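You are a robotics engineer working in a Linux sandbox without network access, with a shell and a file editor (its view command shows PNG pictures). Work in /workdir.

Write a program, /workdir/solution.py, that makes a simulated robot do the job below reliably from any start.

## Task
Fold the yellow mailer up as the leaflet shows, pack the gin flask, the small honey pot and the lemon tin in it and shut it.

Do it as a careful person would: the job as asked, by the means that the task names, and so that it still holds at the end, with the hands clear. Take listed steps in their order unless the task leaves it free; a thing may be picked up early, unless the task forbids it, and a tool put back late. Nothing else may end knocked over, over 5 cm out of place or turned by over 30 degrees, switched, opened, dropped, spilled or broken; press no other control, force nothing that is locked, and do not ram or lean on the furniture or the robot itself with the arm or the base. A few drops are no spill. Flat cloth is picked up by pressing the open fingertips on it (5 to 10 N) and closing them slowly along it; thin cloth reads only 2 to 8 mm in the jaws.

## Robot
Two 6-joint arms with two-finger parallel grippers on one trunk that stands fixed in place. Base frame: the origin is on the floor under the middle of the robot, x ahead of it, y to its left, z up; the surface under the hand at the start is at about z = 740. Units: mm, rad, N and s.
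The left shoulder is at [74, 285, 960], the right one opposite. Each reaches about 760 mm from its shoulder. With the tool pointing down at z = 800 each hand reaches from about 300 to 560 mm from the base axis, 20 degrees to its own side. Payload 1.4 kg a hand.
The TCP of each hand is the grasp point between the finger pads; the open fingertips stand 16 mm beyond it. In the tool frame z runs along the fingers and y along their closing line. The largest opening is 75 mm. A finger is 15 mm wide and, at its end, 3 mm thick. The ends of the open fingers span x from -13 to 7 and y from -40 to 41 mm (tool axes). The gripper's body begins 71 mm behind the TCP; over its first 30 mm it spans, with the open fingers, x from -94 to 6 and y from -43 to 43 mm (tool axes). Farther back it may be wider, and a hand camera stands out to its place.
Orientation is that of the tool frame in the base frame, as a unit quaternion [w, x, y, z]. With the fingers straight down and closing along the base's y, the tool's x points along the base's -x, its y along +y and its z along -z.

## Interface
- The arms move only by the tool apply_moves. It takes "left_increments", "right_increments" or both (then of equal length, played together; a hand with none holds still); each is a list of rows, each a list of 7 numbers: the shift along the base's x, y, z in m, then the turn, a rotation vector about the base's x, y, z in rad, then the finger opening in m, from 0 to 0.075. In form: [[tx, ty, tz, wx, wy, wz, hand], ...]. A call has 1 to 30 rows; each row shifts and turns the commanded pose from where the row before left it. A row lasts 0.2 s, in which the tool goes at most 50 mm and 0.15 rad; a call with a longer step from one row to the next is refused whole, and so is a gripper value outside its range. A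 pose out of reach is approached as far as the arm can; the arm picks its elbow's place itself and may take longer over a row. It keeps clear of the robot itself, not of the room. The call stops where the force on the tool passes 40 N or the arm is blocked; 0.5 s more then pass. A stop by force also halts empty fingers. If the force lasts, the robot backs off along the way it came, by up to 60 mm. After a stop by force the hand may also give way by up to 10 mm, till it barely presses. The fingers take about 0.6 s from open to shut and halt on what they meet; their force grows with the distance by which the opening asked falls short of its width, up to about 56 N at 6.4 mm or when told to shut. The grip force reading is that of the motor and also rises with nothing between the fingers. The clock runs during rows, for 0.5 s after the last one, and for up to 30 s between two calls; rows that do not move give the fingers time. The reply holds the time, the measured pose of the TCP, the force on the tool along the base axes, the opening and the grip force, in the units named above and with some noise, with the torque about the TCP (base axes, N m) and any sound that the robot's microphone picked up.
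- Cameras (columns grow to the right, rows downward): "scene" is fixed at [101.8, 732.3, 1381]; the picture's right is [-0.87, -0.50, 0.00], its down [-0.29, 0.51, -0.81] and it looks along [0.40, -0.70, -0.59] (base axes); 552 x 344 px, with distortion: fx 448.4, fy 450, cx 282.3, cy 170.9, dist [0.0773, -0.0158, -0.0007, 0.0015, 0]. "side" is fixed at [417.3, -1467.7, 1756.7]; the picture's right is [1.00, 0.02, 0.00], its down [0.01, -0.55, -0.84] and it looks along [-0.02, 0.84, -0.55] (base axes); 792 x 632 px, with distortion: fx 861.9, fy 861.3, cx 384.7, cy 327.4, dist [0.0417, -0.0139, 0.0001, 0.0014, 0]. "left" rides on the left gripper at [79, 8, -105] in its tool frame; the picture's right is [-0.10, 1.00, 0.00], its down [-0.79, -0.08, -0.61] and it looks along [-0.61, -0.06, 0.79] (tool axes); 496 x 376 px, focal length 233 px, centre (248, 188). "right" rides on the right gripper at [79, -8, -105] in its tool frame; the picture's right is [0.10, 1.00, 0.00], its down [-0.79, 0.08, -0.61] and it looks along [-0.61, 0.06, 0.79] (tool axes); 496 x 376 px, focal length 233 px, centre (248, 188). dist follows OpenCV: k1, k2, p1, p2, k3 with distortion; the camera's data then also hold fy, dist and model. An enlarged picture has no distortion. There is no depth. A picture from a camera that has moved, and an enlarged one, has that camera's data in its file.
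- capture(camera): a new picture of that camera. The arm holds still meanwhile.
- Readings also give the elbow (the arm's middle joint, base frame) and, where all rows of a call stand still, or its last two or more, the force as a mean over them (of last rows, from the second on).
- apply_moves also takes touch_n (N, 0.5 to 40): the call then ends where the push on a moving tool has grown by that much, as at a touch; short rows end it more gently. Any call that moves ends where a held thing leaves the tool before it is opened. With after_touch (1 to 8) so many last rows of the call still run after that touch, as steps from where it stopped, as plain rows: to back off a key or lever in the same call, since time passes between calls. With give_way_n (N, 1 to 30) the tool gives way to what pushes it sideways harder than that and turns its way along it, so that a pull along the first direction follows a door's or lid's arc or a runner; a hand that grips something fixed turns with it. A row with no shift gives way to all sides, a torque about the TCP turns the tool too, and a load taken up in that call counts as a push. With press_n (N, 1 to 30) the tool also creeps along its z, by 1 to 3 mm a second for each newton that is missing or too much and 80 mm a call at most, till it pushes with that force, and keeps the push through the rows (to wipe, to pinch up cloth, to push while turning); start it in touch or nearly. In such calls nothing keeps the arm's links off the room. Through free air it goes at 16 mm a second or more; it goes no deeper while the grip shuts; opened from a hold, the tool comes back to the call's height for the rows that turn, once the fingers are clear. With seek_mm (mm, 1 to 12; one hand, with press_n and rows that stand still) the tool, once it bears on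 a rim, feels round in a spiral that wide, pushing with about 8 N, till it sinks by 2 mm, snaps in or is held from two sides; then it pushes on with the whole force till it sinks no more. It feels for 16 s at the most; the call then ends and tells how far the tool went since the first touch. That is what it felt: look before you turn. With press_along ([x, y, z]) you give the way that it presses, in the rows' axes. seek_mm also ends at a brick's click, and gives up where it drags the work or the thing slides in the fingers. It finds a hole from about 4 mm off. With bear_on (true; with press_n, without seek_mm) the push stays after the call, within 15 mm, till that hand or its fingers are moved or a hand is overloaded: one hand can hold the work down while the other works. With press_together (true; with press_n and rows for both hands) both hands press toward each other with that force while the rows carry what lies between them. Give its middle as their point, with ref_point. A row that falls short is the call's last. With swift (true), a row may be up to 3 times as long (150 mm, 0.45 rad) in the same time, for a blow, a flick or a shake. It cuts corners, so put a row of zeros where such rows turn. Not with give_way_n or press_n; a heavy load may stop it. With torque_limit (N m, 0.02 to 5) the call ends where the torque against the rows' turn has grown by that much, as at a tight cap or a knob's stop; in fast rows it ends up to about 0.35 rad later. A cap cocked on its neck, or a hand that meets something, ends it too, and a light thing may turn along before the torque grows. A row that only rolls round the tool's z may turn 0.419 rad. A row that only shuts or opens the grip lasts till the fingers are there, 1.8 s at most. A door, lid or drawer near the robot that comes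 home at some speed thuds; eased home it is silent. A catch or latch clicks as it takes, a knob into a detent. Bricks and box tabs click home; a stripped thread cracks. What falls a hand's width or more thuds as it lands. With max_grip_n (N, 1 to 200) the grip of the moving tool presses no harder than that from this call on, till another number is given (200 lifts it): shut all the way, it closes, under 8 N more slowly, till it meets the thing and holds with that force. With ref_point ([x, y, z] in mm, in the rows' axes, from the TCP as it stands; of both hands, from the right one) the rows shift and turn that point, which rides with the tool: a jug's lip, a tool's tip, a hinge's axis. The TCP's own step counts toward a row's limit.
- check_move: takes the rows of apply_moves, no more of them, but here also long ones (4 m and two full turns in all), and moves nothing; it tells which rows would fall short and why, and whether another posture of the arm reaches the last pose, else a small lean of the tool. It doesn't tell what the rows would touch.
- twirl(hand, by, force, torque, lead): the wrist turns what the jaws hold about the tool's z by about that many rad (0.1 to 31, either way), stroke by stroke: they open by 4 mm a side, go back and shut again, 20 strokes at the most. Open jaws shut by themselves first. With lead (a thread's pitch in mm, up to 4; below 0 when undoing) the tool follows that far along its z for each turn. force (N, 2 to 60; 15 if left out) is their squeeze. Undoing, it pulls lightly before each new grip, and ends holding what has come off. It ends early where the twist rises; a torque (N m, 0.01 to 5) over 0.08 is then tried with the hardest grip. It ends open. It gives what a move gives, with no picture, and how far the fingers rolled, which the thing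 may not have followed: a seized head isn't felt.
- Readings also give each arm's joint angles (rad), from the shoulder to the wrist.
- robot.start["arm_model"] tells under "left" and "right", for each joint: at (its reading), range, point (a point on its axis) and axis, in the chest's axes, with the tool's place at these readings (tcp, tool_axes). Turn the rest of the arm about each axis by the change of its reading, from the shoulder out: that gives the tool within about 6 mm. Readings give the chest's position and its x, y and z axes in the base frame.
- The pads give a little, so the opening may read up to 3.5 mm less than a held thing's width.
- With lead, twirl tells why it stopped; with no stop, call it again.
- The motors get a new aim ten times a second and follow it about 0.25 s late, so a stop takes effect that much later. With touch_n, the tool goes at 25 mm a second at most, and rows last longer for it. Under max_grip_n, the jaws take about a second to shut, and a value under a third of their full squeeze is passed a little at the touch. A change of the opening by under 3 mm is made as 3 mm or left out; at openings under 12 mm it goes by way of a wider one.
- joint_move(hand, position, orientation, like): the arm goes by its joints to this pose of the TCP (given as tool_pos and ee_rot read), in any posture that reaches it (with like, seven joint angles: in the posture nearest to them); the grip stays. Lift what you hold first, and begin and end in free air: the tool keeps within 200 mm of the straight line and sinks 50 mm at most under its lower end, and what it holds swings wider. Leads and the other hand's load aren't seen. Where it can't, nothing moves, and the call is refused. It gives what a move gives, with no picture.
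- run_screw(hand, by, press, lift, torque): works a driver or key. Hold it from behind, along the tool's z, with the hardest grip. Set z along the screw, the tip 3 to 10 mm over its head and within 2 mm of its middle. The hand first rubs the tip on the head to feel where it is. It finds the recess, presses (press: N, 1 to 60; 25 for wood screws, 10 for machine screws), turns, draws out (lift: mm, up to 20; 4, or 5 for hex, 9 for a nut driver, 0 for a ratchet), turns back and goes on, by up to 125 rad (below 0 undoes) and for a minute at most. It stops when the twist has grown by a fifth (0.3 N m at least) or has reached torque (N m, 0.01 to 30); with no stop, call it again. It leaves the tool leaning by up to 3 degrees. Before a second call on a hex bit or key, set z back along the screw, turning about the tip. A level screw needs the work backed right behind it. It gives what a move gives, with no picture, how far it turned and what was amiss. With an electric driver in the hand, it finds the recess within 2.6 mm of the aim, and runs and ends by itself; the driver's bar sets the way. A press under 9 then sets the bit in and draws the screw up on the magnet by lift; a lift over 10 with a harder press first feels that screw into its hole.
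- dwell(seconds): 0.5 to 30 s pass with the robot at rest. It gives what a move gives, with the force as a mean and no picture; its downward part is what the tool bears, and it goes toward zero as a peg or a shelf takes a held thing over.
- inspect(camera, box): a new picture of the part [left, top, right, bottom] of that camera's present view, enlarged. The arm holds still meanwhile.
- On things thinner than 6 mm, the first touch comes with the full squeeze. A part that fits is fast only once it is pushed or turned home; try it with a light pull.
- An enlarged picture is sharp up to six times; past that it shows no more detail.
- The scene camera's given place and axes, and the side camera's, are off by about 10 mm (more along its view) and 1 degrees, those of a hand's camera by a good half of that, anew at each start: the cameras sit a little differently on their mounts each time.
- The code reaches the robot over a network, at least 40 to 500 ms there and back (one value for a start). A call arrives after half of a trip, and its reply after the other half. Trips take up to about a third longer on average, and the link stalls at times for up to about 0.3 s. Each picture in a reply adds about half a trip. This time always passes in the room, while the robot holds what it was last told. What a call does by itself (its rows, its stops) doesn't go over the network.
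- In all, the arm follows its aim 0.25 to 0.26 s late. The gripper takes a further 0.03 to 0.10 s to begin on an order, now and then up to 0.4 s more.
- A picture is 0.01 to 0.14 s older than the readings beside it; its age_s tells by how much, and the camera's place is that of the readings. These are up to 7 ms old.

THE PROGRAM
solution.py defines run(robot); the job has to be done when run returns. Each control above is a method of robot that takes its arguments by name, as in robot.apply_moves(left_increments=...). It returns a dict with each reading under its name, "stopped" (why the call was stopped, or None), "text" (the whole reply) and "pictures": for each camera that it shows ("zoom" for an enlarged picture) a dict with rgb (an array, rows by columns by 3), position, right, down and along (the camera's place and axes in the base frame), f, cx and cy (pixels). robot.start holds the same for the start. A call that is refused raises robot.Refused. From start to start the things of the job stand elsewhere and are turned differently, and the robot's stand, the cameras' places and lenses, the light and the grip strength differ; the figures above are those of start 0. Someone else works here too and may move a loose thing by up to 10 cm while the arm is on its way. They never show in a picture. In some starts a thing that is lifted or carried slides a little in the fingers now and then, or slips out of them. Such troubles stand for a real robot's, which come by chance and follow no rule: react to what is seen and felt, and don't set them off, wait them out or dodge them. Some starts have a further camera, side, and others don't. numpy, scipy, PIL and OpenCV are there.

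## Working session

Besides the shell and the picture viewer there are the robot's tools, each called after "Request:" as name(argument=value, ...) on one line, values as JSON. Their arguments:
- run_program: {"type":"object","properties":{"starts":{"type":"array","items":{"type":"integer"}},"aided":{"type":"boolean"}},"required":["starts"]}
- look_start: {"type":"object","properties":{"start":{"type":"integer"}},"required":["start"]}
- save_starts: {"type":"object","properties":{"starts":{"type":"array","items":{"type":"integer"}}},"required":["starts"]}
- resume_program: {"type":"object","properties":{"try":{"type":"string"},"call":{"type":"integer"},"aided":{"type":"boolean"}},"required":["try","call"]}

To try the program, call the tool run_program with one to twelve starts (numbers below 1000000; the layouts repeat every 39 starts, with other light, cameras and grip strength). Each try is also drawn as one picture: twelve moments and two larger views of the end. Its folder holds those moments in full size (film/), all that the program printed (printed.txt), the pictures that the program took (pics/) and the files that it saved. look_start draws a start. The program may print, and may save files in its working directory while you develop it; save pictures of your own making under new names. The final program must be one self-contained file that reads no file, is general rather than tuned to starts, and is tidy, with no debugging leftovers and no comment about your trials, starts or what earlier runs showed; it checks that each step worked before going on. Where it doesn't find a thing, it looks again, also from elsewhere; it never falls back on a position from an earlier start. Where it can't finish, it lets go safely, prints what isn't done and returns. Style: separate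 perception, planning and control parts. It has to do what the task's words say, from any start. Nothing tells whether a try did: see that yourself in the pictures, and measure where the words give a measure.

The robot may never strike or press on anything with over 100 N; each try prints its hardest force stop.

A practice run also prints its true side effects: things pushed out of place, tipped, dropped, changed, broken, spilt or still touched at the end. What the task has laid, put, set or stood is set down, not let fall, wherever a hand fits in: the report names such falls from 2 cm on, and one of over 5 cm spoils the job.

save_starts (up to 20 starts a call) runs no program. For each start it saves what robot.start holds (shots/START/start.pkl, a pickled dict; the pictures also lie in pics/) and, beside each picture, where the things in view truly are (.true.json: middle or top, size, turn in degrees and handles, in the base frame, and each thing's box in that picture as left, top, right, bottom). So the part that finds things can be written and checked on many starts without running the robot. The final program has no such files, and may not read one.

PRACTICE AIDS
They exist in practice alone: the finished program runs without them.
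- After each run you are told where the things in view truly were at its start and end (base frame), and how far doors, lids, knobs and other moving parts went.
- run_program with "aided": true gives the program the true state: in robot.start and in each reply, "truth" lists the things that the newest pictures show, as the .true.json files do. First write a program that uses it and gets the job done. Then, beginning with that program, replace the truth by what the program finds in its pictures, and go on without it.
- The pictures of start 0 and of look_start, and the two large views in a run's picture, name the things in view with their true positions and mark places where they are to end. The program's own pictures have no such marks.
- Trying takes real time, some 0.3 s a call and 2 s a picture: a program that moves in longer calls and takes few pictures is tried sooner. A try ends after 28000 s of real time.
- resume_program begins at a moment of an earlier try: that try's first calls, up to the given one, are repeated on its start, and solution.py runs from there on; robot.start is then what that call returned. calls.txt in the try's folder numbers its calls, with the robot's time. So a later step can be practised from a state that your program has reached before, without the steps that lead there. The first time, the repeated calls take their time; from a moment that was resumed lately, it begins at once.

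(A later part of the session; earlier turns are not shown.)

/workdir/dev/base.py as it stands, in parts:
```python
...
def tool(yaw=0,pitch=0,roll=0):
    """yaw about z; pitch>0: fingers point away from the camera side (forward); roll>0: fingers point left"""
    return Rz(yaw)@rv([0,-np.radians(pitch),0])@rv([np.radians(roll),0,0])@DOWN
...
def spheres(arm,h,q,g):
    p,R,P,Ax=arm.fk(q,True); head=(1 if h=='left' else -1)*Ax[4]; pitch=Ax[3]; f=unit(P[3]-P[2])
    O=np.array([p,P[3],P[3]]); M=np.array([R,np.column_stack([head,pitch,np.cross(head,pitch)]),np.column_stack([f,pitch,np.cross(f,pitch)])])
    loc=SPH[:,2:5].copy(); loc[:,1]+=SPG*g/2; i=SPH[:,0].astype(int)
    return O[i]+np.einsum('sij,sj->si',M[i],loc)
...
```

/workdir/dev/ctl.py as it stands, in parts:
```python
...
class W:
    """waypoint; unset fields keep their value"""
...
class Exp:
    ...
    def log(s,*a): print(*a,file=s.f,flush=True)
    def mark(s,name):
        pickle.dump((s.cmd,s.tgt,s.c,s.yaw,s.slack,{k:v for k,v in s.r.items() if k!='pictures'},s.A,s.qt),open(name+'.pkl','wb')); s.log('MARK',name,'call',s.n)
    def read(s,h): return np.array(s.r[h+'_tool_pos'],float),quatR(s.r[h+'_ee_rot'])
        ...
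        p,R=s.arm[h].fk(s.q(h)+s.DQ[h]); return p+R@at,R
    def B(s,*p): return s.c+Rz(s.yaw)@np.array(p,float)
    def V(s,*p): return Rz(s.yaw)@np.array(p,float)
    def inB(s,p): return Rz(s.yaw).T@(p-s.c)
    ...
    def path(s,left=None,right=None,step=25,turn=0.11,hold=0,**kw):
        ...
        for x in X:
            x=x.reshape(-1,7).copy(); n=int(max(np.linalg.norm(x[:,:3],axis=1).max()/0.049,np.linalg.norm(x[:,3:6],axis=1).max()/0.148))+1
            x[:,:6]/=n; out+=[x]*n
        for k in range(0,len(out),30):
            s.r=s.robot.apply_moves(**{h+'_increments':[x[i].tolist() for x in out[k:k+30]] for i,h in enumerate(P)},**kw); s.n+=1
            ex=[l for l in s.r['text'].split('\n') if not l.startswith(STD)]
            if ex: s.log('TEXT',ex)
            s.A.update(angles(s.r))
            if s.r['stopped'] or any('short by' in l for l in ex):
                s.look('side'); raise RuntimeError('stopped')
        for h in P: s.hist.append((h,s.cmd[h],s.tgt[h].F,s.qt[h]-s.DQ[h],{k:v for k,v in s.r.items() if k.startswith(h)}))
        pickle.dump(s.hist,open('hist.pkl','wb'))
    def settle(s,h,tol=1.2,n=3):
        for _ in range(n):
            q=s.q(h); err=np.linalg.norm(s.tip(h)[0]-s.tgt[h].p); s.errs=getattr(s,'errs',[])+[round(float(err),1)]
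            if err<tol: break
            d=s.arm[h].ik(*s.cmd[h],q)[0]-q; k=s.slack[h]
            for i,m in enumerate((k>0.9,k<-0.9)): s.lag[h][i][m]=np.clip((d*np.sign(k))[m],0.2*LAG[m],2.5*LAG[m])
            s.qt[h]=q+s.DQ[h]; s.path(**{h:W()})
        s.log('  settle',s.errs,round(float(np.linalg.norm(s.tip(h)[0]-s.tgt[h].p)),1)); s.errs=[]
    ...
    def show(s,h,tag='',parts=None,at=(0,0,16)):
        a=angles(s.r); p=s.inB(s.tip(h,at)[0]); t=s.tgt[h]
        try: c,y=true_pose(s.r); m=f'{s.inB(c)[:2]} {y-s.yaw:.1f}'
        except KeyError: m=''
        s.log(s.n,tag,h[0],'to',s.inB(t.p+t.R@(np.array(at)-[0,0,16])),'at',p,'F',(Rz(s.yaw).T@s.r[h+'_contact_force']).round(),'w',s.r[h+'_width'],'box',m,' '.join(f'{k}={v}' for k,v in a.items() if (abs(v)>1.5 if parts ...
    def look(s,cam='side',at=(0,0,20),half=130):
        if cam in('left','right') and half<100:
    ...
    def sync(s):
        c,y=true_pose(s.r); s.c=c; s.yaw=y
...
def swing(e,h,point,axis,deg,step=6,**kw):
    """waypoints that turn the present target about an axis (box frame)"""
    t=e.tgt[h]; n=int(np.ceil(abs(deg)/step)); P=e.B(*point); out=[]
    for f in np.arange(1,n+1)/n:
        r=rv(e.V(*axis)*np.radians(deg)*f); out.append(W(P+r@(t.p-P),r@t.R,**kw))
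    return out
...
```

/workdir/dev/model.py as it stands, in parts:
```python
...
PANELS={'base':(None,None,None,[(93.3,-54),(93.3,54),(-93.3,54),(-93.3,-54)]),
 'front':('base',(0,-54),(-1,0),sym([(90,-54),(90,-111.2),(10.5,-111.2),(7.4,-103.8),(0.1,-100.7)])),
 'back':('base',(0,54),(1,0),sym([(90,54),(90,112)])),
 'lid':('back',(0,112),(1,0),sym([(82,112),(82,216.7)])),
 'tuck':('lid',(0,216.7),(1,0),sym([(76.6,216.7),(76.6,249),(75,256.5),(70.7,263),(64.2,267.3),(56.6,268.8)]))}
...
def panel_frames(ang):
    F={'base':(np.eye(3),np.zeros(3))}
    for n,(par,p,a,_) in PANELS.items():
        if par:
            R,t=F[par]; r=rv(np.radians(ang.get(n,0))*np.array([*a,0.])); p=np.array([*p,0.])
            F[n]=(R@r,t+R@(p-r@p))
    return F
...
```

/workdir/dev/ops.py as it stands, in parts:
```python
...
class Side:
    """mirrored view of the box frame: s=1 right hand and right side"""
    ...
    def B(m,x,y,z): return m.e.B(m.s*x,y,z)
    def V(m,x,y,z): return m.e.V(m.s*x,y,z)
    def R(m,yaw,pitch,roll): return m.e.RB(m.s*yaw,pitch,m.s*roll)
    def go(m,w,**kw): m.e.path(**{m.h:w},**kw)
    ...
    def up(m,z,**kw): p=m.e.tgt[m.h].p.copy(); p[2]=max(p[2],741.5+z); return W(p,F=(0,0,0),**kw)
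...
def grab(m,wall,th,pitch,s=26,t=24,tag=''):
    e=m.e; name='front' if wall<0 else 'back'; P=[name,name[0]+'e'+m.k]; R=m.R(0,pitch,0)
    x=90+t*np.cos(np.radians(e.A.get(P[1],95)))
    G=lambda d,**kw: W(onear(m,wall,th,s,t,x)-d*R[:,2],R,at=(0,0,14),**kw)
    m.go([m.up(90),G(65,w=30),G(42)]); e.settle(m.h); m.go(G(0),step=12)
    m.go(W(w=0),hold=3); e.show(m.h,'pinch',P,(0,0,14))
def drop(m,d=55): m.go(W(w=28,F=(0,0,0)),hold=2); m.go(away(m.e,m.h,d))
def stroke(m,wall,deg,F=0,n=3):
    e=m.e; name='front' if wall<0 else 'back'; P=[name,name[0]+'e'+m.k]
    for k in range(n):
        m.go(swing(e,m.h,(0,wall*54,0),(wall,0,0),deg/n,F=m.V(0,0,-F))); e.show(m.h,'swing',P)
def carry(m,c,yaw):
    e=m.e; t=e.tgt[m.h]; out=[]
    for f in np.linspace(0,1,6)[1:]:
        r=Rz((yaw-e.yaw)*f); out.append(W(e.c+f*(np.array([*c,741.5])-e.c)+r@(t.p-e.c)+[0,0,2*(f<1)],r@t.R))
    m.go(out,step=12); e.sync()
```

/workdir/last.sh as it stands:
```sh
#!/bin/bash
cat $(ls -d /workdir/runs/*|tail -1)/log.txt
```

Request:
resume_program(try="059_start0", call=69, aided=true)

```text
start 0: the program ran to its end; ended at 244 s after 37 calls; force stops 1, the hardest at 40 N; side effects: kit box left back ear is still touched; picture: runs/060_start0/film.png
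truly, at the start (base frame, mm): yellow mailer middle [398.0, -63.0, 741.0], turned -98.0 degrees; gin flask middle [425.0, 259.0, 751.0], turned 180.0 degrees; yellow mailer inside top [402.0, -63.0, 743.0], turned -98.0 degrees; small honey pot middle [303.0, -439.0, 756.0], turned 156.0 degrees; lemon tin middle [421.0, -387.0, 749.0], turned 136.0 degrees; yellow mailer left front ear middle [334.0, 62.0, 741.0], turned to -0.0 degrees (shut 90.0, open 0.0); yellow mailer front wall middle [317.0, -50.0, 741.0], turned to 0.0 degrees (shut 90.0, open 0.0); yellow mailer left outer wall middle [416.0, 59.0, 741.0], turned to -0.0 degrees (shut 90.0, open 0.0); yellow mailer left wall top middle [421.0, 91.0, 741.0], turned to 0.0 degrees (shut 90.0, open 0.0); yellow mailer right inner wall middle [371.0, -247.0, 741.0], turned to 0.0 degrees (shut 90.0, open 0.0); yellow mailer right wall top middle [376.0, -216.0, 741.0], turned to 0.0 degrees (shut 90.0, open 0.0); yellow mailer right front ear middle [301.0, -163.0, 741.0], turned to -0.0 degrees (shut 90.0, open 0.0); yellow mailer right outer wall middle [381.0, -184.0, 741.0], turned to -0.0 degrees (shut 90.0, open 0.0); yellow mailer left inner wall middle [426.0, 122.0, 741.0], turned to 0.0 degrees (shut 90.0, open 0.0); yellow mailer left back ear middle [496.0, 38.0, 741.0], turned to 0.0 degrees (shut 90.0, open 0.0); yellow mailer right back ear middle [463.0, -187.0, 741.0], turned to 0.0 degrees (shut 90.0, open 0.0)
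truly, at the end (base frame, mm): yellow mailer middle [393.0, -35.0, 744.0], turned -99.0 degrees; gin flask middle [425.0, 259.0, 751.0], turned 180.0 degrees; yellow mailer inside top [397.0, -36.0, 746.0], turned -99.0 degrees; small honey pot middle [303.0, -439.0, 756.0], turned 156.0 degrees; lemon tin middle [421.0, -387.0, 749.0], turned 136.0 degrees; yellow mailer left back ear middle [439.0, 48.0, 773.0], turned to 91.3 degrees (shut 90.0, open 0.0); yellow mailer right back ear middle [410.0, -128.0, 776.0], turned to 90.4 degrees (shut 90.0, open 0.0); yellow mailer right lid wing middle [435.0, -145.0, 858.0], turned to 0.1 degrees (shut 90.0, open 0.0); yellow mailer left outer wall middle [413.0, 86.0, 743.0], turned to 0.9 degrees (shut 90.0, open 0.0); yellow mailer left lid wing middle [469.0, 59.0, 855.0], turned to -0.0 degrees (shut 90.0, open 0.0); yellow mailer left wall top middle [418.0, 118.0, 744.0], turned to 15.4 degrees (shut 90.0, open 0.0); yellow mailer lid middle [452.0, -43.0, 856.0], turned to -0.1 degrees (shut 90.0, open 0.0); yellow mailer back wall middle [448.0, -44.0, 775.0], turned to 85.4 degrees (shut 90.0, open 0.0); yellow mailer right outer wall middle [373.0, -156.0, 746.0], turned to 0.1 degrees (shut 90.0, open 0.0); yellow mailer left inner wall middle [423.0, 148.0, 752.0], turned to -1.2 degrees (shut 90.0, open 0.0); yellow mailer left front ear middle [327.0, 66.0, 765.0], turned to 92.4 degrees (shut 90.0, open 0.0)
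truly, parts that move: yellow mailer left front ear turns from 90 (shut) to 0 (open) degrees: -0 at the start, -0 to 95.3 on the way, 92.4 at the end; yellow mailer front wall turns from 90 (shut) to 0 (open) degrees: 0 at the start, 0 to 0.6 on the way, 0.5 at the end; yellow mailer left outer wall turns from 90 (shut) to 0 (open) degrees: -0 at the start, -0 to 0.9 on the way, 0.9 at the end; yellow mailer left wall top turns from 90 (shut) to 0 (open) degrees: 0 at the start, 0 to 15.4 on the way, 15.4 at the end; yellow mailer right inner wall turns from 90 (shut) to 0 (open) degrees: 0 at the start, -1.2 to 0 on the way, -1.1 at the end; yellow mailer right wall top turns from 90 (shut) to 0 (open) degrees: 0 at the start, 0 to 16.2 on the way, 16.2 at the end; yellow mailer right front ear turns from 90 (shut) to 0 (open) degrees: -0 at the start, -0 to 94.9 on the way, 93.2 at the end; yellow mailer right outer wall turns from 90 (shut) to 0 (open) degrees: -0 at the start, -0 to 0.1 on the way, 0.1 at the end
ERR stopped
```

```bash
cd /workdir; ./last.sh | cut -c1-200
```

```text
  settle [3.1, 6.7, 3.8] 0.7
8 pinch r to [ 88. -80.  24.] at [ 88.2 -82.3  23.7] F [-0.  0.  3.] w 2.1 box [-3.3  1.5] -0.1 feR=89.5 front=-0.0
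[404.  -24.  741.5] -92.90810965015764
MARK placed call 11
  settle [3.2, 3.7, 2.4] 3.1
19 pinch r to [87.4 80.  24. ] at [90.9 77.4 19.5] F [ 1. -4.  1.] w 2.1 box [0. 0.] 0.0 beR=90.1 back=-0.0
20 swing r to [87.4 72.9 28.3] at [89.5 71.3 23. ] F [-4.  8. -1.] w 2.1 box [0. 0.] 0.0 beR=89.6 back=15.4
21 swing r to [87.4 64.4 32.4] at [94.1 64.2 24.5] F [-3.  9. -4.] w 2.1 box [ 1.2 -3.9] -2.2 beR=89.4 back=19.6
22 swing r to [87.4 55.  34. ] at [99.3 56.6 26.1] F [-1.  9. -5.] w 2.3 box [ 3.4 -7.8] -5.1 beR=88.7 back=21.8
24 unheld r to [78.1 70.1 34. ] at [89.9 72.6 26.7] F [-3.  7. -4.] w 2.3 box [0. 0.] 0.0 back=21.9
MARK half call 24
  settle [10.7, 8.1, 3.9] 1.9
30 pinch l to [-89.2  69.2  32. ] at [-91.7  70.8  35.3] F [0. 1. 2.] w 2.1 box [  0.4 -10. ] 3.7 beL=89.5 back=20.6
33 alone l to [-89.2  69.2  30. ] at [-90.2  70.4  33. ] F [-1.  2.  2.] w 2.1 box [  1.5 -10.9] 2.9 back=20.3
34 swing l to [-89.2  55.4  33.6] at [-92.4  52.   35.9] F [2. 5. 8.] w 2.1 box [  1.7 -11.9] 2.9 beL=88.6 back=44.6
35 swing l to [-89.2  41.3  31.1] at [-88.8  39.7  37.2] F [-2. -1. 10.] w 2.1 box [ 3.2 -8.6] 0.2 beL=90.3 back=70.4
TEXT ['stops so far: 1, the hardest at 40 N', 'stopped in row 5 (left hand): the force on the tool passed its limit at 40 N (the readings are from after the stop); the commanded pose is now the measur
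```

View /workdir/v/a.png

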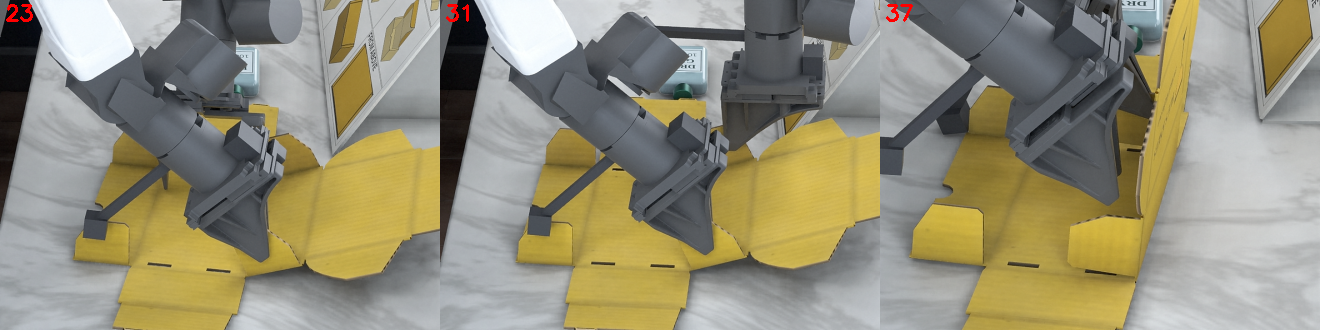

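```bash
cd /workdir
cat >> dev/ctl.py <<'E'
def _finger():
    P=[]
    for L in range(14,72,7):
        xs=np.interp(L,[0,10,20,30,40,50,60],[5,14,26,42,62,86,94])
        for x in np.linspace(3,-xs+3,max(2,int(xs/7))):
            P.append((x,3,16-L))
            if x>-10: P.append((x,0.3*L,16-L))
    return np.array(P)
FING=_finger()
def clear(e,h,pose=None,ang=None,skip=()):
    """smallest clearances between hand parts and panels"""
    q=e.q(h)+e.DQ[h] if pose is None else pose; w=e.r[h+'_width']; p,R=e.arm[h].fk(q)
    S=spheres(e.arm[h],h,q,w); k=(SPH[:,1]!=1); pts=[S[k]]; rad=[SPH[k,5]]; nm=[('cam' if r[0]==0 and r[2]>0 else 'body' if r[0]==0 else 'wrist') for r in SPH[k]]
    for sg in(1,-1): F=FING*[1,sg,1]+[0,sg*w/2,0]; pts.append(p+F@R.T); rad.append(np.full(len(F),3.)); nm+=[f'f{sg}:{int(f[0])},{int(16-f[2])}' for f in F]
    X=(np.vstack(pts)-e.c)@Rz(e.yaw); rad=np.concatenate(rad); out=[]
    for n,(r,t) in panel_frames(e.A if ang is None else ang).items():
        if n in skip: continue
        Y=(X-t)@r; po=np.array(PANELS[n][3],'f4'); d=np.array([max(0,-cv2.pointPolygonTest(po,(float(a),float(b)),True)) for a,b in Y[:,:2]])
        g=np.hypot(d,np.maximum(0,np.abs(Y[:,2])-1.5))-rad; i=g.argmin()
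        if g[i]<3: out.append(f'{n}/{nm[i]}={g[i]:.0f}')
    g=X[:,2]+1.5-rad
    if g.min()<6: out.append(f'table/{nm[g.argmin()]}={g.min():.0f}')
    return ' '.join(out)
E
python3 - <<'E'
s=open('/workdir/dev/ctl.py').read()
s=s.replace("else k in parts)))\n","else k in parts)),*[f'[{a[0]} {c}]' for a in('left','right') for c in [clear(s,a,skip=parts or ())] if c])\n")
s=s.replace("np.array(p,float)\n    def V","np.array(p,float)\n    def V")
s=s.replace("s.r['stopped'] or any('short by' in l for l in ex):\n","s.r['stopped'] or any('short by' in l for l in ex):\n                s.show(list(P)[0],'STOP')\n")
open('/workdir/dev/ctl.py','w').write(s)
E
cat > solution.py <<'E'
import sys; sys.path.insert(0,'/workdir/dev')
from ops import *
@guard
def run(robot):
    e=Exp(robot,'060_start0/placed'); e.sync(); R=Side(e,1); L=Side(e,-1)
    for wall,a,b,p0,p1 in((1,R,L,0,2),(-1,L,R,28,30)):
        n='front' if wall<0 else 'back'
        grab(a,wall,0,p0); stroke(a,wall,47,4); e.sync()
        grab(b,wall,e.A[n],p1); drop(a); e.sync(); e.show(b.h,'alone',[n]); e.mark(n+'half'); d=93-e.A[n]; stroke(b,wall,d,5); e.look('side',(0,0,50),170); e.sync(); e.mark(n)
        if wall>0: stroke(b,wall,-40,0,1); drop(b); e.show(b.h,'off'); e.sync()
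E
```

```text
(no output)
```

Request:
resume_program(try="060_start0", call=80, aided=true)

```text
start 0: the program ran to its end; ended at 243 s after 29 calls; force stops 0; side effects: none; picture: runs/061_start0/film.png
truly, at the start (base frame, mm): yellow mailer middle [398.0, -63.0, 741.0], turned -98.0 degrees; gin flask middle [425.0, 259.0, 751.0], turned 180.0 degrees; yellow mailer inside top [402.0, -63.0, 743.0], turned -98.0 degrees; small honey pot middle [303.0, -439.0, 756.0], turned 156.0 degrees; lemon tin middle [421.0, -387.0, 749.0], turned 136.0 degrees; yellow mailer left front ear middle [334.0, 62.0, 741.0], turned to -0.0 degrees (shut 90.0, open 0.0); yellow mailer front wall middle [317.0, -50.0, 741.0], turned to 0.0 degrees (shut 90.0, open 0.0); yellow mailer left outer wall middle [416.0, 59.0, 741.0], turned to -0.0 degrees (shut 90.0, open 0.0); yellow mailer left wall top middle [421.0, 91.0, 741.0], turned to 0.0 degrees (shut 90.0, open 0.0); yellow mailer right inner wall middle [371.0, -247.0, 741.0], turned to 0.0 degrees (shut 90.0, open 0.0); yellow mailer right wall top middle [376.0, -216.0, 741.0], turned to 0.0 degrees (shut 90.0, open 0.0); yellow mailer right front ear middle [301.0, -163.0, 741.0], turned to -0.0 degrees (shut 90.0, open 0.0); yellow mailer right outer wall middle [381.0, -184.0, 741.0], turned to -0.0 degrees (shut 90.0, open 0.0); yellow mailer left inner wall middle [426.0, 122.0, 741.0], turned to 0.0 degrees (shut 90.0, open 0.0); yellow mailer left back ear middle [496.0, 38.0, 741.0], turned to 0.0 degrees (shut 90.0, open 0.0); yellow mailer right back ear middle [463.0, -187.0, 741.0], turned to 0.0 degrees (shut 90.0, open 0.0)
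truly, at the end (base frame, mm): yellow mailer middle [398.0, -26.0, 741.0], turned -91.0 degrees; gin flask middle [425.0, 259.0, 751.0], turned 180.0 degrees; yellow mailer inside top [402.0, -26.0, 743.0], turned -91.0 degrees; small honey pot middle [303.0, -439.0, 756.0], turned 156.0 degrees; lemon tin middle [421.0, -387.0, 749.0], turned 136.0 degrees; yellow mailer left front ear middle [319.0, 64.0, 766.0], turned to 94.9 degrees (shut 90.0, open 0.0); yellow mailer right back ear middle [456.0, -118.0, 777.0], turned to 89.4 degrees (shut 90.0, open 0.0); yellow mailer right outer wall middle [395.0, -148.0, 742.0], turned to 0.1 degrees (shut 90.0, open 0.0); yellow mailer front wall middle [316.0, -24.0, 742.0], turned to 1.0 degrees (shut 90.0, open 0.0); yellow mailer right front ear middle [315.0, -113.0, 766.0], turned to 91.1 degrees (shut 90.0, open 0.0); yellow mailer right wall top middle [394.0, -181.0, 743.0], turned to 16.2 degrees (shut 90.0, open 0.0); yellow mailer back wall middle [475.0, -28.0, 760.0], turned to 39.5 degrees (shut 90.0, open 0.0); yellow mailer right inner wall middle [394.0, -211.0, 751.0], turned to -1.1 degrees (shut 90.0, open 0.0); yellow mailer left outer wall middle [402.0, 97.0, 742.0], turned to 0.8 degrees (shut 90.0, open 0.0); yellow mailer right lid wing middle [536.0, -133.0, 812.0], turned to 0.1 degrees (shut 90.0, open 0.0); yellow mailer left wall top middle [402.0, 129.0, 743.0], turned to 15.4 degrees (shut 90.0, open 0.0)
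truly, parts that move: yellow mailer left front ear turns from 90 (shut) to 0 (open) degrees: -0 at the start, -0 to 95.2 on the way, 94.9 at the end; yellow mailer front wall turns from 90 (shut) to 0 (open) degrees: 0 at the start, 0 to 1 on the way, 1 at the end; yellow mailer left outer wall turns from 90 (shut) to 0 (open) degrees: -0 at the start, -0 to 1.1 on the way, 0.8 at the end; yellow mailer left wall top turns from 90 (shut) to 0 (open) degrees: 0 at the start, 0 to 15.4 on the way, 15.4 at the end; yellow mailer right inner wall turns from 90 (shut) to 0 (open) degrees: 0 at the start, -1.2 to 0 on the way, -1.1 at the end; yellow mailer right wall top turns from 90 (shut) to 0 (open) degrees: 0 at the start, 0 to 16.2 on the way, 16.2 at the end; yellow mailer right front ear turns from 90 (shut) to 0 (open) degrees: -0 at the start, -0 to 94.8 on the way, 91.1 at the end; yellow mailer right outer wall turns from 90 (shut) to 0 (open) degrees: -0 at the start, -0 to 0.2 on the way, 0.1 at the end
ERR stopped
```

```bash
cd /workdir; ./last.sh | cut -c1-220
```

```text
  settle [2.9, 5.4, 0.6] 0.6
5 pinch r to [87.4 80.  24. ] at [89.7 76.8 21.7] F [ 2. -5.  1.] w 2.1 box [-1.  -0.1] -0.1 beR=90.2 back=-0.0
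6 swing r to [87.4 73.1 28.2] at [89.1 69.9 24.3] F [-3.  7.  1.] w 2.1 box [-1.  -0.1] -0.3 beR=89.6 back=14.9
7 swing r to [87.4 64.8 32.3] at [90.4 58.2 27.9] F [-1.  5.  0.] w 2.1 box [-0.8 -4. ] -0.6 beR=89.0 back=29.4
8 swing r to [87.4 55.6 34. ] at [90.3 49.2 29.5] F [-2.  4.  0.] w 2.1 box [-0.8 -4. ] -0.4 beR=89.3 back=45.4 [r feR/cam=-1]
  settle [5.6, 4.6, 2.8] 3.7
14 pinch l to [-88.   55.2  35.4] at [-89.3  58.7  36. ] F [-1. -1.  1.] w 2.1 box [ 0.1 -1. ] 0.2 beL=90.3 back=45.5 [l lid/f-1:-80,49=-1 wingL/f-1:-80,49=-2] [r feR/cam=-4 beR/f1:3,14=-1]
16 alone l to [-87.8  56.6  33.4] at [-89.3  60.   34. ] F [-0. -0.  0.] w 2.1 box [0. 0.] 0.0 back=45.4 [l lid/f-1:-87,56=-1 beL/f1:-15,14=-1 wingL/f-1:-80,49=-3]
MARK backhalf call 16
17 swing l to [-87.8  47.4  32.8] at [-89.8  48.   32.5] F [3. 9. 0.] w 2.1 box [0. 0.] 0.0 beL=91.2 back=60.1 [l lid/f-1:-80,49=1 wingL/f-1:-80,49=-1]
18 swing l to [-87.8  38.7  29.8] at [-90.6  37.   28.4] F [3. 6. 2.] w 2.1 box [ 0.1 -1. ] 0.0 beL=91.1 back=75.6 [l lid/f-1:-80,49=3 wingL/f-1:-80,49=1]
19 swing l to [-87.8  31.1  24.4] at [-92.1  28.2  22.6] F [ 0. -0.  8.] w 2.1 box [ 0.1 -1. ] 0.1 beL=90.8 back=91.0 [l wingL/f-1:-80,49=3]
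MARK back call 20
21 swing l to [-87.8  53.   32.7] at [-89.4  52.6  33.3] F [ -4. -10.  -0.] w 2.1 box [3.  0.2] 1.7 beL=89.1 back=52.1 [l lid/f-1:-80,49=1 wingL/f-1:-80,49=-1]
23 off l to [-87.9  43.9  86.9] at [-86.3  46.5  92.6] F [ 1.  2. -2.] w 28.1 box [3.  0.2] 1.7 beR=89.4 beL=89.0 feR=91.1 topR=16.2 back=39.5 topL=15.4
  settle [6.1, 3.0, 2.0] 2.8
TEXT ["left hand out of reach, approached as far as the arm can: row 2 (row 2: the arm would meet the robot's body; short by 7.0 mm and 0.0 rad)"]
28 STOP l to [-87.9 -79.1  22.2] at [-87.8 -92.3  46.4] F [-1. -2.  2.] w 31.1 box [0. 0.] -0.0 feL=94.9 beR=89.4 feR=91.1 topR=16.2 back=39.5 topL=15.4
```

View /workdir/v/a.png

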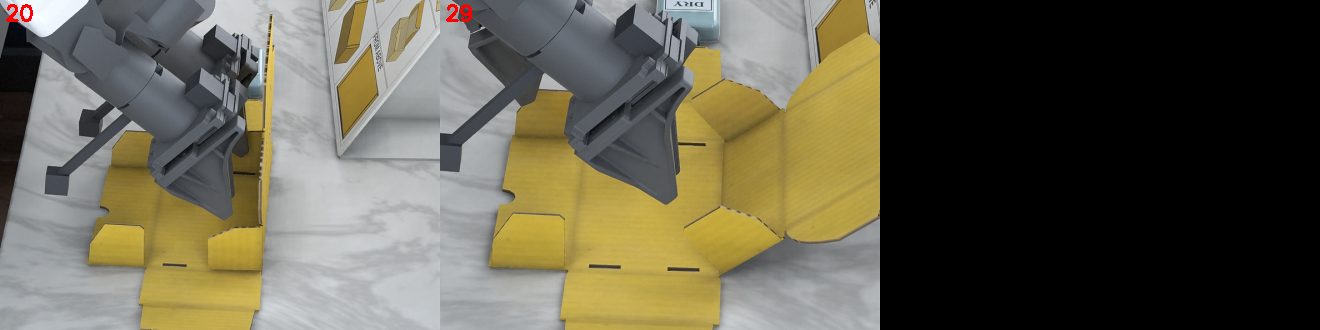

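```bash
cd /workdir
cat > solution.py <<'E'
import sys; sys.path.insert(0,'/workdir/dev')
from ops import *
import re
@guard
def run(robot):
    e=Exp(robot); e.path(right=W(np.array([330,-400,1000.]))); h='left'; p0,R0=e.cmd[h]
    for y in(0,90,180):
      for yaw,pitch in((0,0),(0,20),(0,40),(-70,0)):
        out=[]
        for z in(745,775,820,880,950):
            R=tool(yaw,pitch,0); p=np.array([420,y,z])-16*R[:,2]
            rows=[[*((p-p0)/1000),*Rot.from_matrix(R@R0.T).as_rotvec(),0.03]]+[[-0.01,0,0,0,0,0,0.03]]*29
            t=robot.check_move(left_increments=rows)['text']; m=re.search(r'row (\d+)[^;]*;[^\d]*([\d.]+) mm',t)
            if y==0 and z==745 and pitch==20: e.log(t)
            out.append(f"{z}:{420-10*(int(m[1])-1)+float(m[2]):.0f}{'b' if 'body' in m[0] else '?'}" if m else f'{z}:{t[:40]}')
        e.log(y,yaw,pitch,*out)
E
```

```text
(no output)
```

Request:
run_program(starts=[0], aided=true)

```text
start 0: the program ran to its end; ended at 9 s after 61 calls; force stops 0; side effects: none; picture: runs/062_start0/film.png
truly, at the start (base frame, mm): yellow mailer middle [398.0, -63.0, 741.0], turned -98.0 degrees; gin flask middle [425.0, 259.0, 751.0], turned 180.0 degrees; yellow mailer inside top [402.0, -63.0, 743.0], turned -98.0 degrees; small honey pot middle [303.0, -439.0, 756.0], turned 156.0 degrees; lemon tin middle [421.0, -387.0, 749.0], turned 136.0 degrees; yellow mailer left front ear middle [334.0, 62.0, 741.0], turned to -0.0 degrees (shut 90.0, open 0.0); yellow mailer front wall middle [317.0, -50.0, 741.0], turned to 0.0 degrees (shut 90.0, open 0.0); yellow mailer left outer wall middle [416.0, 59.0, 741.0], turned to -0.0 degrees (shut 90.0, open 0.0); yellow mailer left wall top middle [421.0, 91.0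, 741.0], turned to 0.0 degrees (shut 90.0, open 0.0); yellow mailer right inner wall middle [371.0, -247.0, 741.0], turned to 0.0 degrees (shut 90.0, open 0.0); yellow mailer right wall top middle [376.0, -216.0, 741.0], turned to 0.0 degrees (shut 90.0, open 0.0); yellow mailer right front ear middle [301.0, -163.0, 741.0], turned to -0.0 degrees (shut 90.0, open 0.0); yellow mailer right outer wall middle [381.0, -184.0, 741.0], turned to -0.0 degrees (shut 90.0, open 0.0); yellow mailer left inner wall middle [426.0, 122.0, 741.0], turned to 0.0 degrees (shut 90.0, open 0.0); yellow mailer left back ear middle [496.0, 38.0, 741.0], turned to 0.0 degrees (shut 90.0, open 0.0); yellow mailer right back ear middle [463.0, -187.0, 741.0], turned to 0.0 degrees (shut 90.0, open 0.0)
truly, at the end (base frame, mm): yellow mailer middle [398.0, -63.0, 741.0], turned -98.0 degrees; gin flask middle [425.0, 259.0, 751.0], turned 180.0 degrees; yellow mailer inside top [402.0, -63.0, 743.0], turned -98.0 degrees; small honey pot middle [303.0, -439.0, 756.0], turned 156.0 degrees; lemon tin middle [421.0, -387.0, 749.0], turned 136.0 degrees; yellow mailer left front ear middle [334.0, 62.0, 741.0], turned to -0.0 degrees (shut 90.0, open 0.0); yellow mailer front wall middle [317.0, -50.0, 741.0], turned to 0.0 degrees (shut 90.0, open 0.0); yellow mailer left outer wall middle [416.0, 59.0, 741.0], turned to -0.0 degrees (shut 90.0, open 0.0); yellow mailer left wall top middle [421.0, 91.0, 741.0], turned to 0.0 degrees (shut 90.0, open 0.0); yellow mailer right front ear middle [301.0, -163.0, 741.0], turned to -0.0 degrees (shut 90.0, open 0.0); yellow mailer left inner wall middle [426.0, 122.0, 741.0], turned to 0.0 degrees (shut 90.0, open 0.0); yellow mailer left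 back ear middle [496.0, 38.0, 741.0], turned to 0.0 degrees (shut 90.0, open 0.0); yellow mailer right outer wall middle [381.0, -184.0, 741.0], turned to -0.0 degrees (shut 90.0, open 0.0); yellow mailer back wall middle [481.0, -75.0, 741.0], turned to -0.0 degrees (shut 90.0, open 0.0); yellow mailer right inner wall middle [371.0, -247.0, 741.0], turned to 0.0 degrees (shut 90.0, open 0.0); yellow mailer right wall top middle [376.0, -216.0, 741.0], turned to 0.0 degrees (shut 90.0, open 0.0)
truly, parts that move: yellow mailer left front ear turns from 90 (shut) to 0 (open) degrees: -0 at the start, -0 to -0 on the way, -0 at the end; yellow mailer front wall turns from 90 (shut) to 0 (open) degrees: 0 at the start, 0 to 0 on the way, 0 at the end; yellow mailer left outer wall turns from 90 (shut) to 0 (open) degrees: -0 at the start, -0 to -0 on the way, -0 at the end; yellow mailer left wall top turns from 90 (shut) to 0 (open) degrees: 0 at the start, 0 to 0 on the way, 0 at the end; yellow mailer right inner wall turns from 90 (shut) to 0 (open) degrees: 0 at the start, 0 to 0 on the way, 0 at the end; yellow mailer right wall top turns from 90 (shut) to 0 (open) degrees: 0 at the start, 0 to 0 on the way, 0 at the end; yellow mailer right front ear turns from 90 (shut) to 0 (open) degrees: -0 at the start, -0 to -0 on the way, -0 at the end; yellow mailer right outer wall turns from 90 (shut) to 0 (open) degrees: -0 at the start, -0 to -0 on the way, -0 at the end
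```

```bash
cd /workdir; ./last.sh | cut -c1-900
```

```text
0 0 0 745:171b 775:171b 820:171b 880:every row is in reach 950:478?
left hand would fall short: row 13, 14, 15, 16, 17, 18, 19, 20, 21, 22, 23, 24, 25, 26, 27, 28, 29, 30 (row 13: the arm would meet the robot's body; short by 7.0 mm and 0.0 rad; no clear posture reaches the last pose from here)
0 0 20 745:307b 775:287b 820:185b 880:every row is in reach 950:every row is in reach
0 0 40 745:330b 775:332b 820:323b 880:152b 950:152b
0 -70 0 745:226b 775:226b 820:212b 880:430? 950:487?
90 0 0 745:172b 775:171b 820:171b 880:every row is in reach 950:430?
90 0 20 745:307b 775:287b 820:185b 880:every row is in reach 950:every row is in reach
90 0 40 745:330b 775:332b 820:323b 880:every row is in reach 950:every row is in reach
90 -70 0 745:226b 775:226b 820:212b 880:every row is in reach 950:429?
180 0 0 745:178b 775:172b 820:171b 880:every row is in reach 950:every row is in reach
180 0 20 745:308b 775:287b 820:186b 880:every row is in reach 950:every row is in reach
180 0 40 745:330b 775:332b 820:323b 880:146b 950:every row is in reach
180 -70 0 745:226b 775:226b 820:212b 880:144b 950:every row is in reach
```

View /workdir/shots/0/pics/000_side.png

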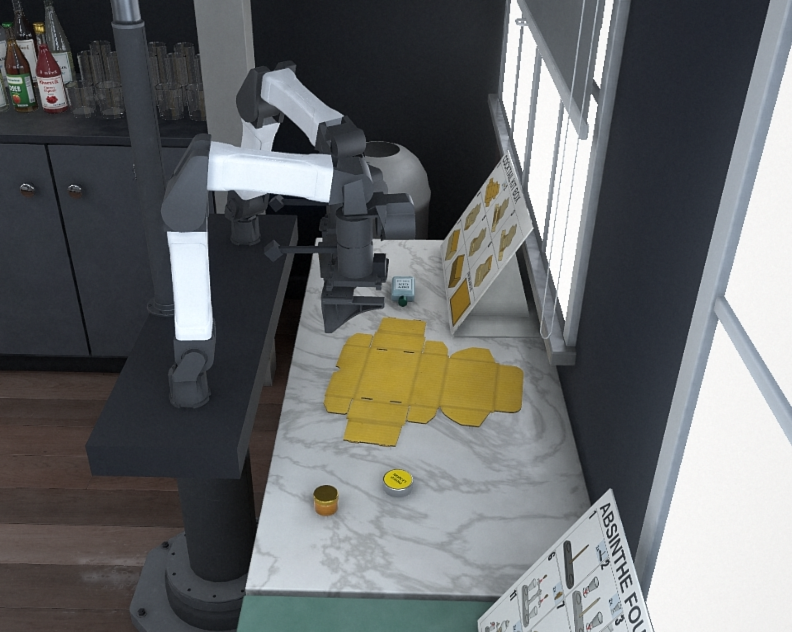

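```bash
cd /workdir
cat >> dev/ops.py <<'E'
def chamfer(wall,th,t):
    s=54-(t-24.5)*15/24.5; th=np.radians(th); return np.array([wall*(54+s*np.cos(th)-t*np.sin(th)),s*np.sin(th)+t*np.cos(th)])
def span(m,a,b,x,pitch=0,dz=0,**kw):
    """fingertips on the points a (front) and b (back), given as (y,z)"""
    d=b-a; R=m.R(90,pitch,0); R=rv(m.e.V(1,0,0)*np.arctan2(d[1],d[0]))@R
    return W(m.B(x,*((a+b)/2+[0,dz])),R,np.hypot(*d)-3,**kw)
E
cat > solution.py <<'E'
import sys; sys.path.insert(0,'/workdir/dev')
from ops import *
@guard
def run(robot):
    e=Exp(robot,'060_start0/placed'); e.sync(); R=Side(e,1); L=Side(e,-1)
    grab(R,-1,0,10); carry(R,(412,-10),-87); e.log(e.c,e.yaw); drop(R); e.sync()
    for wall,a,b,p0,p1,d in((-1,R,L,26,34,46),(1,L,R,2,2,43)):
        n='front' if wall<0 else 'back'
        grab(a,wall,0,p0); stroke(a,wall,d,4,2); e.sync()
        grab(b,wall,e.A[n],p1); drop(a); e.sync(); d=94-e.A[n]; stroke(b,wall,d,5,2); e.sync(); e.mark(n)
        if wall<0: stroke(b,wall,-40,0,1); drop(b); e.show(b.h,'off'); e.sync()
    P=['front','back','feL','beL']; th=e.A['front']; H=lambda th,**kw: span(L,chamfer(-1,th,41),chamfer(1,91,33),90,**kw)
    L.go([L.up(120),H(th,dz=60),H(th,dz=10)]); e.settle('left'); e.look('left',at=(0,0,16),half=80)
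    L.go([H(th),W(F=(0,0,-12))],step=4); e.show('left','on',P); e.mark('on')
    for t in np.linspace(th,92,5)[1:]: L.go(H(t),step=4,hold=1); e.show('left',t,P)
    L.go(W(F=(0,0,-18))); drop(R); e.show('left','alone',P); e.look('left',at=(0,0,16),half=80); e.look('side',(0,0,50),150); e.mark('H')
E
```

```text
(no output)
```

Request:
resume_program(try="060_start0", call=80, aided=true)

```text
start 0: the program ran to its end; ended at 245 s after 28 calls; force stops 0; side effects: none; picture: runs/063_start0/film.png
truly, at the start (base frame, mm): yellow mailer middle [398.0, -63.0, 741.0], turned -98.0 degrees; gin flask middle [425.0, 259.0, 751.0], turned 180.0 degrees; yellow mailer inside top [402.0, -63.0, 743.0], turned -98.0 degrees; small honey pot middle [303.0, -439.0, 756.0], turned 156.0 degrees; lemon tin middle [421.0, -387.0, 749.0], turned 136.0 degrees; yellow mailer left front ear middle [334.0, 62.0, 741.0], turned to -0.0 degrees (shut 90.0, open 0.0); yellow mailer front wall middle [317.0, -50.0, 741.0], turned to 0.0 degrees (shut 90.0, open 0.0); yellow mailer left outer wall middle [416.0, 59.0, 741.0], turned to -0.0 degrees (shut 90.0, open 0.0); yellow mailer left wall top middle [421.0, 91.0, 741.0], turned to 0.0 degrees (shut 90.0, open 0.0); yellow mailer right inner wall middle [371.0, -247.0, 741.0], turned to 0.0 degrees (shut 90.0, open 0.0); yellow mailer right wall top middle [376.0, -216.0, 741.0], turned to 0.0 degrees (shut 90.0, open 0.0); yellow mailer right front ear middle [301.0, -163.0, 741.0], turned to -0.0 degrees (shut 90.0, open 0.0); yellow mailer right outer wall middle [381.0, -184.0, 741.0], turned to -0.0 degrees (shut 90.0, open 0.0); yellow mailer left inner wall middle [426.0, 122.0, 741.0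], turned to 0.0 degrees (shut 90.0, open 0.0); yellow mailer left back ear middle [496.0, 38.0, 741.0], turned to 0.0 degrees (shut 90.0, open 0.0); yellow mailer right back ear middle [463.0, -187.0, 741.0], turned to 0.0 degrees (shut 90.0, open 0.0)
truly, at the end (base frame, mm): yellow mailer middle [418.0, -23.0, 742.0], turned -89.0 degrees; gin flask middle [425.0, 259.0, 751.0], turned 180.0 degrees; yellow mailer inside top [422.0, -23.0, 743.0], turned -89.0 degrees; small honey pot middle [303.0, -439.0, 756.0], turned 156.0 degrees; lemon tin middle [421.0, -387.0, 749.0], turned 136.0 degrees; yellow mailer right front ear middle [364.0, -113.0, 778.0], turned to 90.4 degrees (shut 90.0, open 0.0); yellow mailer left front ear middle [361.0, 67.0, 778.0], turned to 89.2 degrees (shut 90.0, open 0.0); yellow mailer right outer wall middle [420.0, -145.0, 742.0], turned to 0.1 degrees (shut 90.0, open 0.0); yellow mailer front wall middle [344.0, -24.0, 762.0], turned to 45.8 degrees (shut 90.0, open 0.0); yellow mailer right wall top middle [421.0, -177.0, 743.0], turned to 16.2 degrees (shut 90.0, open 0.0); yellow mailer right inner wall middle [421.0, -208.0, 751.0], turned to -1.2 degrees (shut 90.0, open 0.0); yellow mailer left outer wall middle [416.0, 100.0, 742.0], turned to 0.8 degrees (shut 90.0, open 0.0); yellow mailer right back ear middle [501.0, -109.0, 765.0], turned to 96.1 degrees (shut 90.0, open 0.0); yellow mailer left wall top middle [416.0, 132.0, 743.0], turned to 15.4 degrees (shut 90.0, open 0.0); yellow mailer left inner wall middle [415.0, 163.0, 752.0], turned to -1.2 degrees (shut 90.0, open 0.0); yellow mailer back wall middle [501.0, -21.0, 741.0], turned to 0.1 degrees (shut 90.0, open 0.0)
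truly, parts that move: yellow mailer left front ear turns from 90 (shut) to 0 (open) degrees: -0 at the start, -0 to 94.9 on the way, 89.2 at the end; yellow mailer front wall turns from 90 (shut) to 0 (open) degrees: 0 at the start, 0 to 92.6 on the way, 45.8 at the end; yellow mailer left outer wall turns from 90 (shut) to 0 (open) degrees: -0 at the start, -0 to 1 on the way, 0.8 at the end; yellow mailer left wall top turns from 90 (shut) to 0 (open) degrees: 0 at the start, 0 to 15.4 on the way, 15.4 at the end; yellow mailer right inner wall turns from 90 (shut) to 0 (open) degrees: 0 at the start, -1.2 to 0 on the way, -1.2 at the end; yellow mailer right wall top turns from 90 (shut) to 0 (open) degrees: 0 at the start, 0 to 16.2 on the way, 16.2 at the end; yellow mailer right front ear turns from 90 (shut) to 0 (open) degrees: -0 at the start, -0 to 91.2 on the way, 90.4 at the end; yellow mailer right outer wall turns from 90 (shut) to 0 (open) degrees: -0 at the start, -0 to 0.1 on the way, 0.1 at the end
ERR unreachable
```

```bash
cd /workdir; ./last.sh | cut -c1-220
```

```text
  settle [1.5, 5.2, 2.4] 2.3
6 pinch r to [ 89.5 -80.   24. ] at [ 90.  -80.2  24.8] F [-1.  0.  2.] w 2.1 box [-1.  -0.1] -0.1 feR=89.6 front=0.4
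[412.  -21.  741.5] -89.23628031723699
  settle [4.1, 3.5, 0.6] 0.6
14 pinch r to [ 89.5 -80.   24. ] at [ 88.4 -75.7  25.7] F [ 1. -2.  2.] w 2.1 box [-2.  2.] -0.8 feR=89.5 front=0.6
15 swing r to [ 89.5 -68.5  30.3] at [ 88.3 -64.9  30.3] F [ 2. -6.  3.] w 2.1 box [-2.  3.] -0.6 feR=90.2 front=22.9
16 swing r to [ 89.5 -55.5  33.5] at [ 88.6 -52.7  33.9] F [  2. -10.   6.] w 2.1 box [-2.  3.] -0.6 feR=90.1 front=45.4
  settle [2.9, 3.9, 0.9] 0.9
21 pinch l to [-88.  -55.2  35.4] at [-93.1 -55.3  35.6] F [-2. -2.  2.] w 2.1 box [ 1. -0.] 0.0 feL=90.4 front=45.6 [r feR/f1:3,14=-3]
24 swing l to [-91.7 -41.6  31.4] at [-93.1 -39.5  32.1] F [-3. -6.  5.] w 2.1 box [0. 0.] 0.2 feL=89.7 front=69.3
25 swing l to [-91.7 -29.7  23.4] at [-91.1 -24.9  26.1] F [ -5. -10.   7.] w 2.1 box [0. 0.] 0.2 feL=89.5 front=92.6 [l beL/f-1:-80,49=3]
MARK front call 25
26 swing l to [-91.9 -50.2  33.8] at [-92.  -48.8  34.3] F [ 4.  5. -2.] w 2.1 box [ 1. -0.] -0.0 feL=89.4 front=55.1
28 off l to [-92.2 -73.2  83.7] at [-89.1 -73.5  83.8] F [-2.  1. -4.] w 28.1 box [ 1. -0.] 0.0 feR=90.4 feL=89.2 front=45.8 topR=16.2 beR=96.1 topL=15.4
UNREACH left [-88.   77.8  87. ] 0.041407835540903826 [26.3 73.4 18.8 85.7 90.9 27.3]
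```

View /workdir/v/a.png

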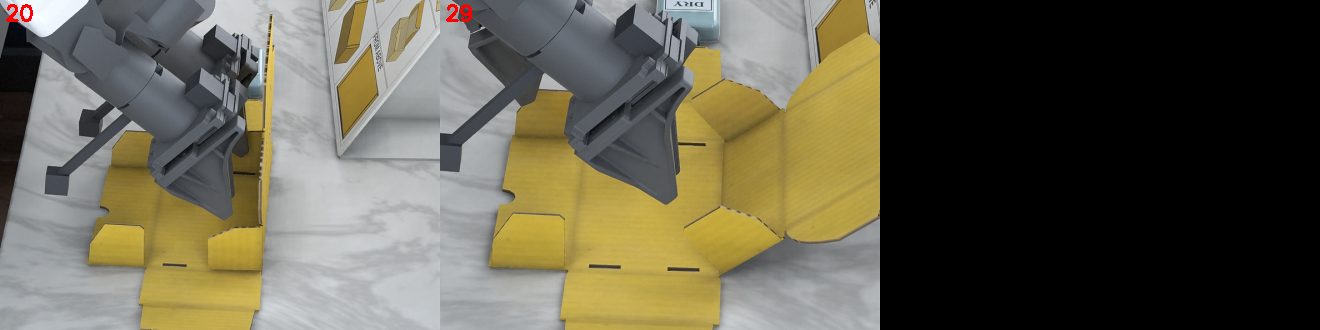

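```bash
cd /workdir; grep MARK runs/063_start0/log.txt; python3 - <<'E'
s=open('/workdir/dev/ops.py').read()
a=s.index('def stroke'); b=s.index('def carry')
s=s[:a]+'''def stroke(m,wall,deg,F=0,to=None):
    e=m.e; name='front' if wall<0 else 'back'; P=[name,name[0]+'e'+m.k]
    ws=swing(e,m.h,(0,wall*54,0),(wall,0,0),deg,F=m.V(0,0,-F))
    if to is not None:
        for k,w in enumerate(ws):
            f=(k+1)/len(ws); r=Rz((to[2]-e.yaw)*f); w.p=e.c+f*(np.array([*to[:2],741.5])-e.c)+r@(w.p-e.c); w.R=r@w.R
    m.go(ws,step=10); e.sync(); e.show(m.h,'swing',P); e.log('   box',e.c,e.yaw)
'''+s[b:]
s=s.replace("m.go([m.up(90),G(65,w=30),G(42)])","m.go([m.up(90),W(G(65).p,m.R(0,max(pitch,10),0),30),G(42)])")
open('/workdir/dev/ops.py','w').write(s)
E
cat > solution.py <<'E'
import sys; sys.path.insert(0,'/workdir/dev')
from ops import *
@guard
def run(robot):
    e=Exp(robot,'063_start0/front'); e.sync(); R=Side(e,1); L=Side(e,-1)
    stroke(L,-1,-40,0,(390,0,-90)); drop(L); e.sync()
    grab(L,1,0,2); stroke(L,1,43,4,(400,0,-90))
    grab(R,1,e.A['back'],2); drop(L); e.sync(); stroke(R,1,94-e.A['back'],5,(400,0,-90)); e.mark('back')
    P=['front','back','feL','beL']; th=e.A['front']; H=lambda th,**kw: span(L,chamfer(-1,th,42),chamfer(1,91,35),90,**kw)
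    L.go([L.up(120),H(th,dz=60),H(th,dz=10)]); e.settle('left'); e.look('left',at=(0,0,16),half=80)
    L.go([H(th),W(F=(0,0,-12))],step=4); e.show('left','on',P); e.mark('on')
    for t in np.linspace(th,92,5)[1:]: L.go(H(t),step=4,hold=1); e.show('left',t,P)
    L.go(W(F=(0,0,-18))); drop(R); e.show('left','alone',P); e.look('left',at=(0,0,16),half=80); e.look('side',(0,0,50),150); e.mark('H')
E
```

```text
MARK front call 25
```

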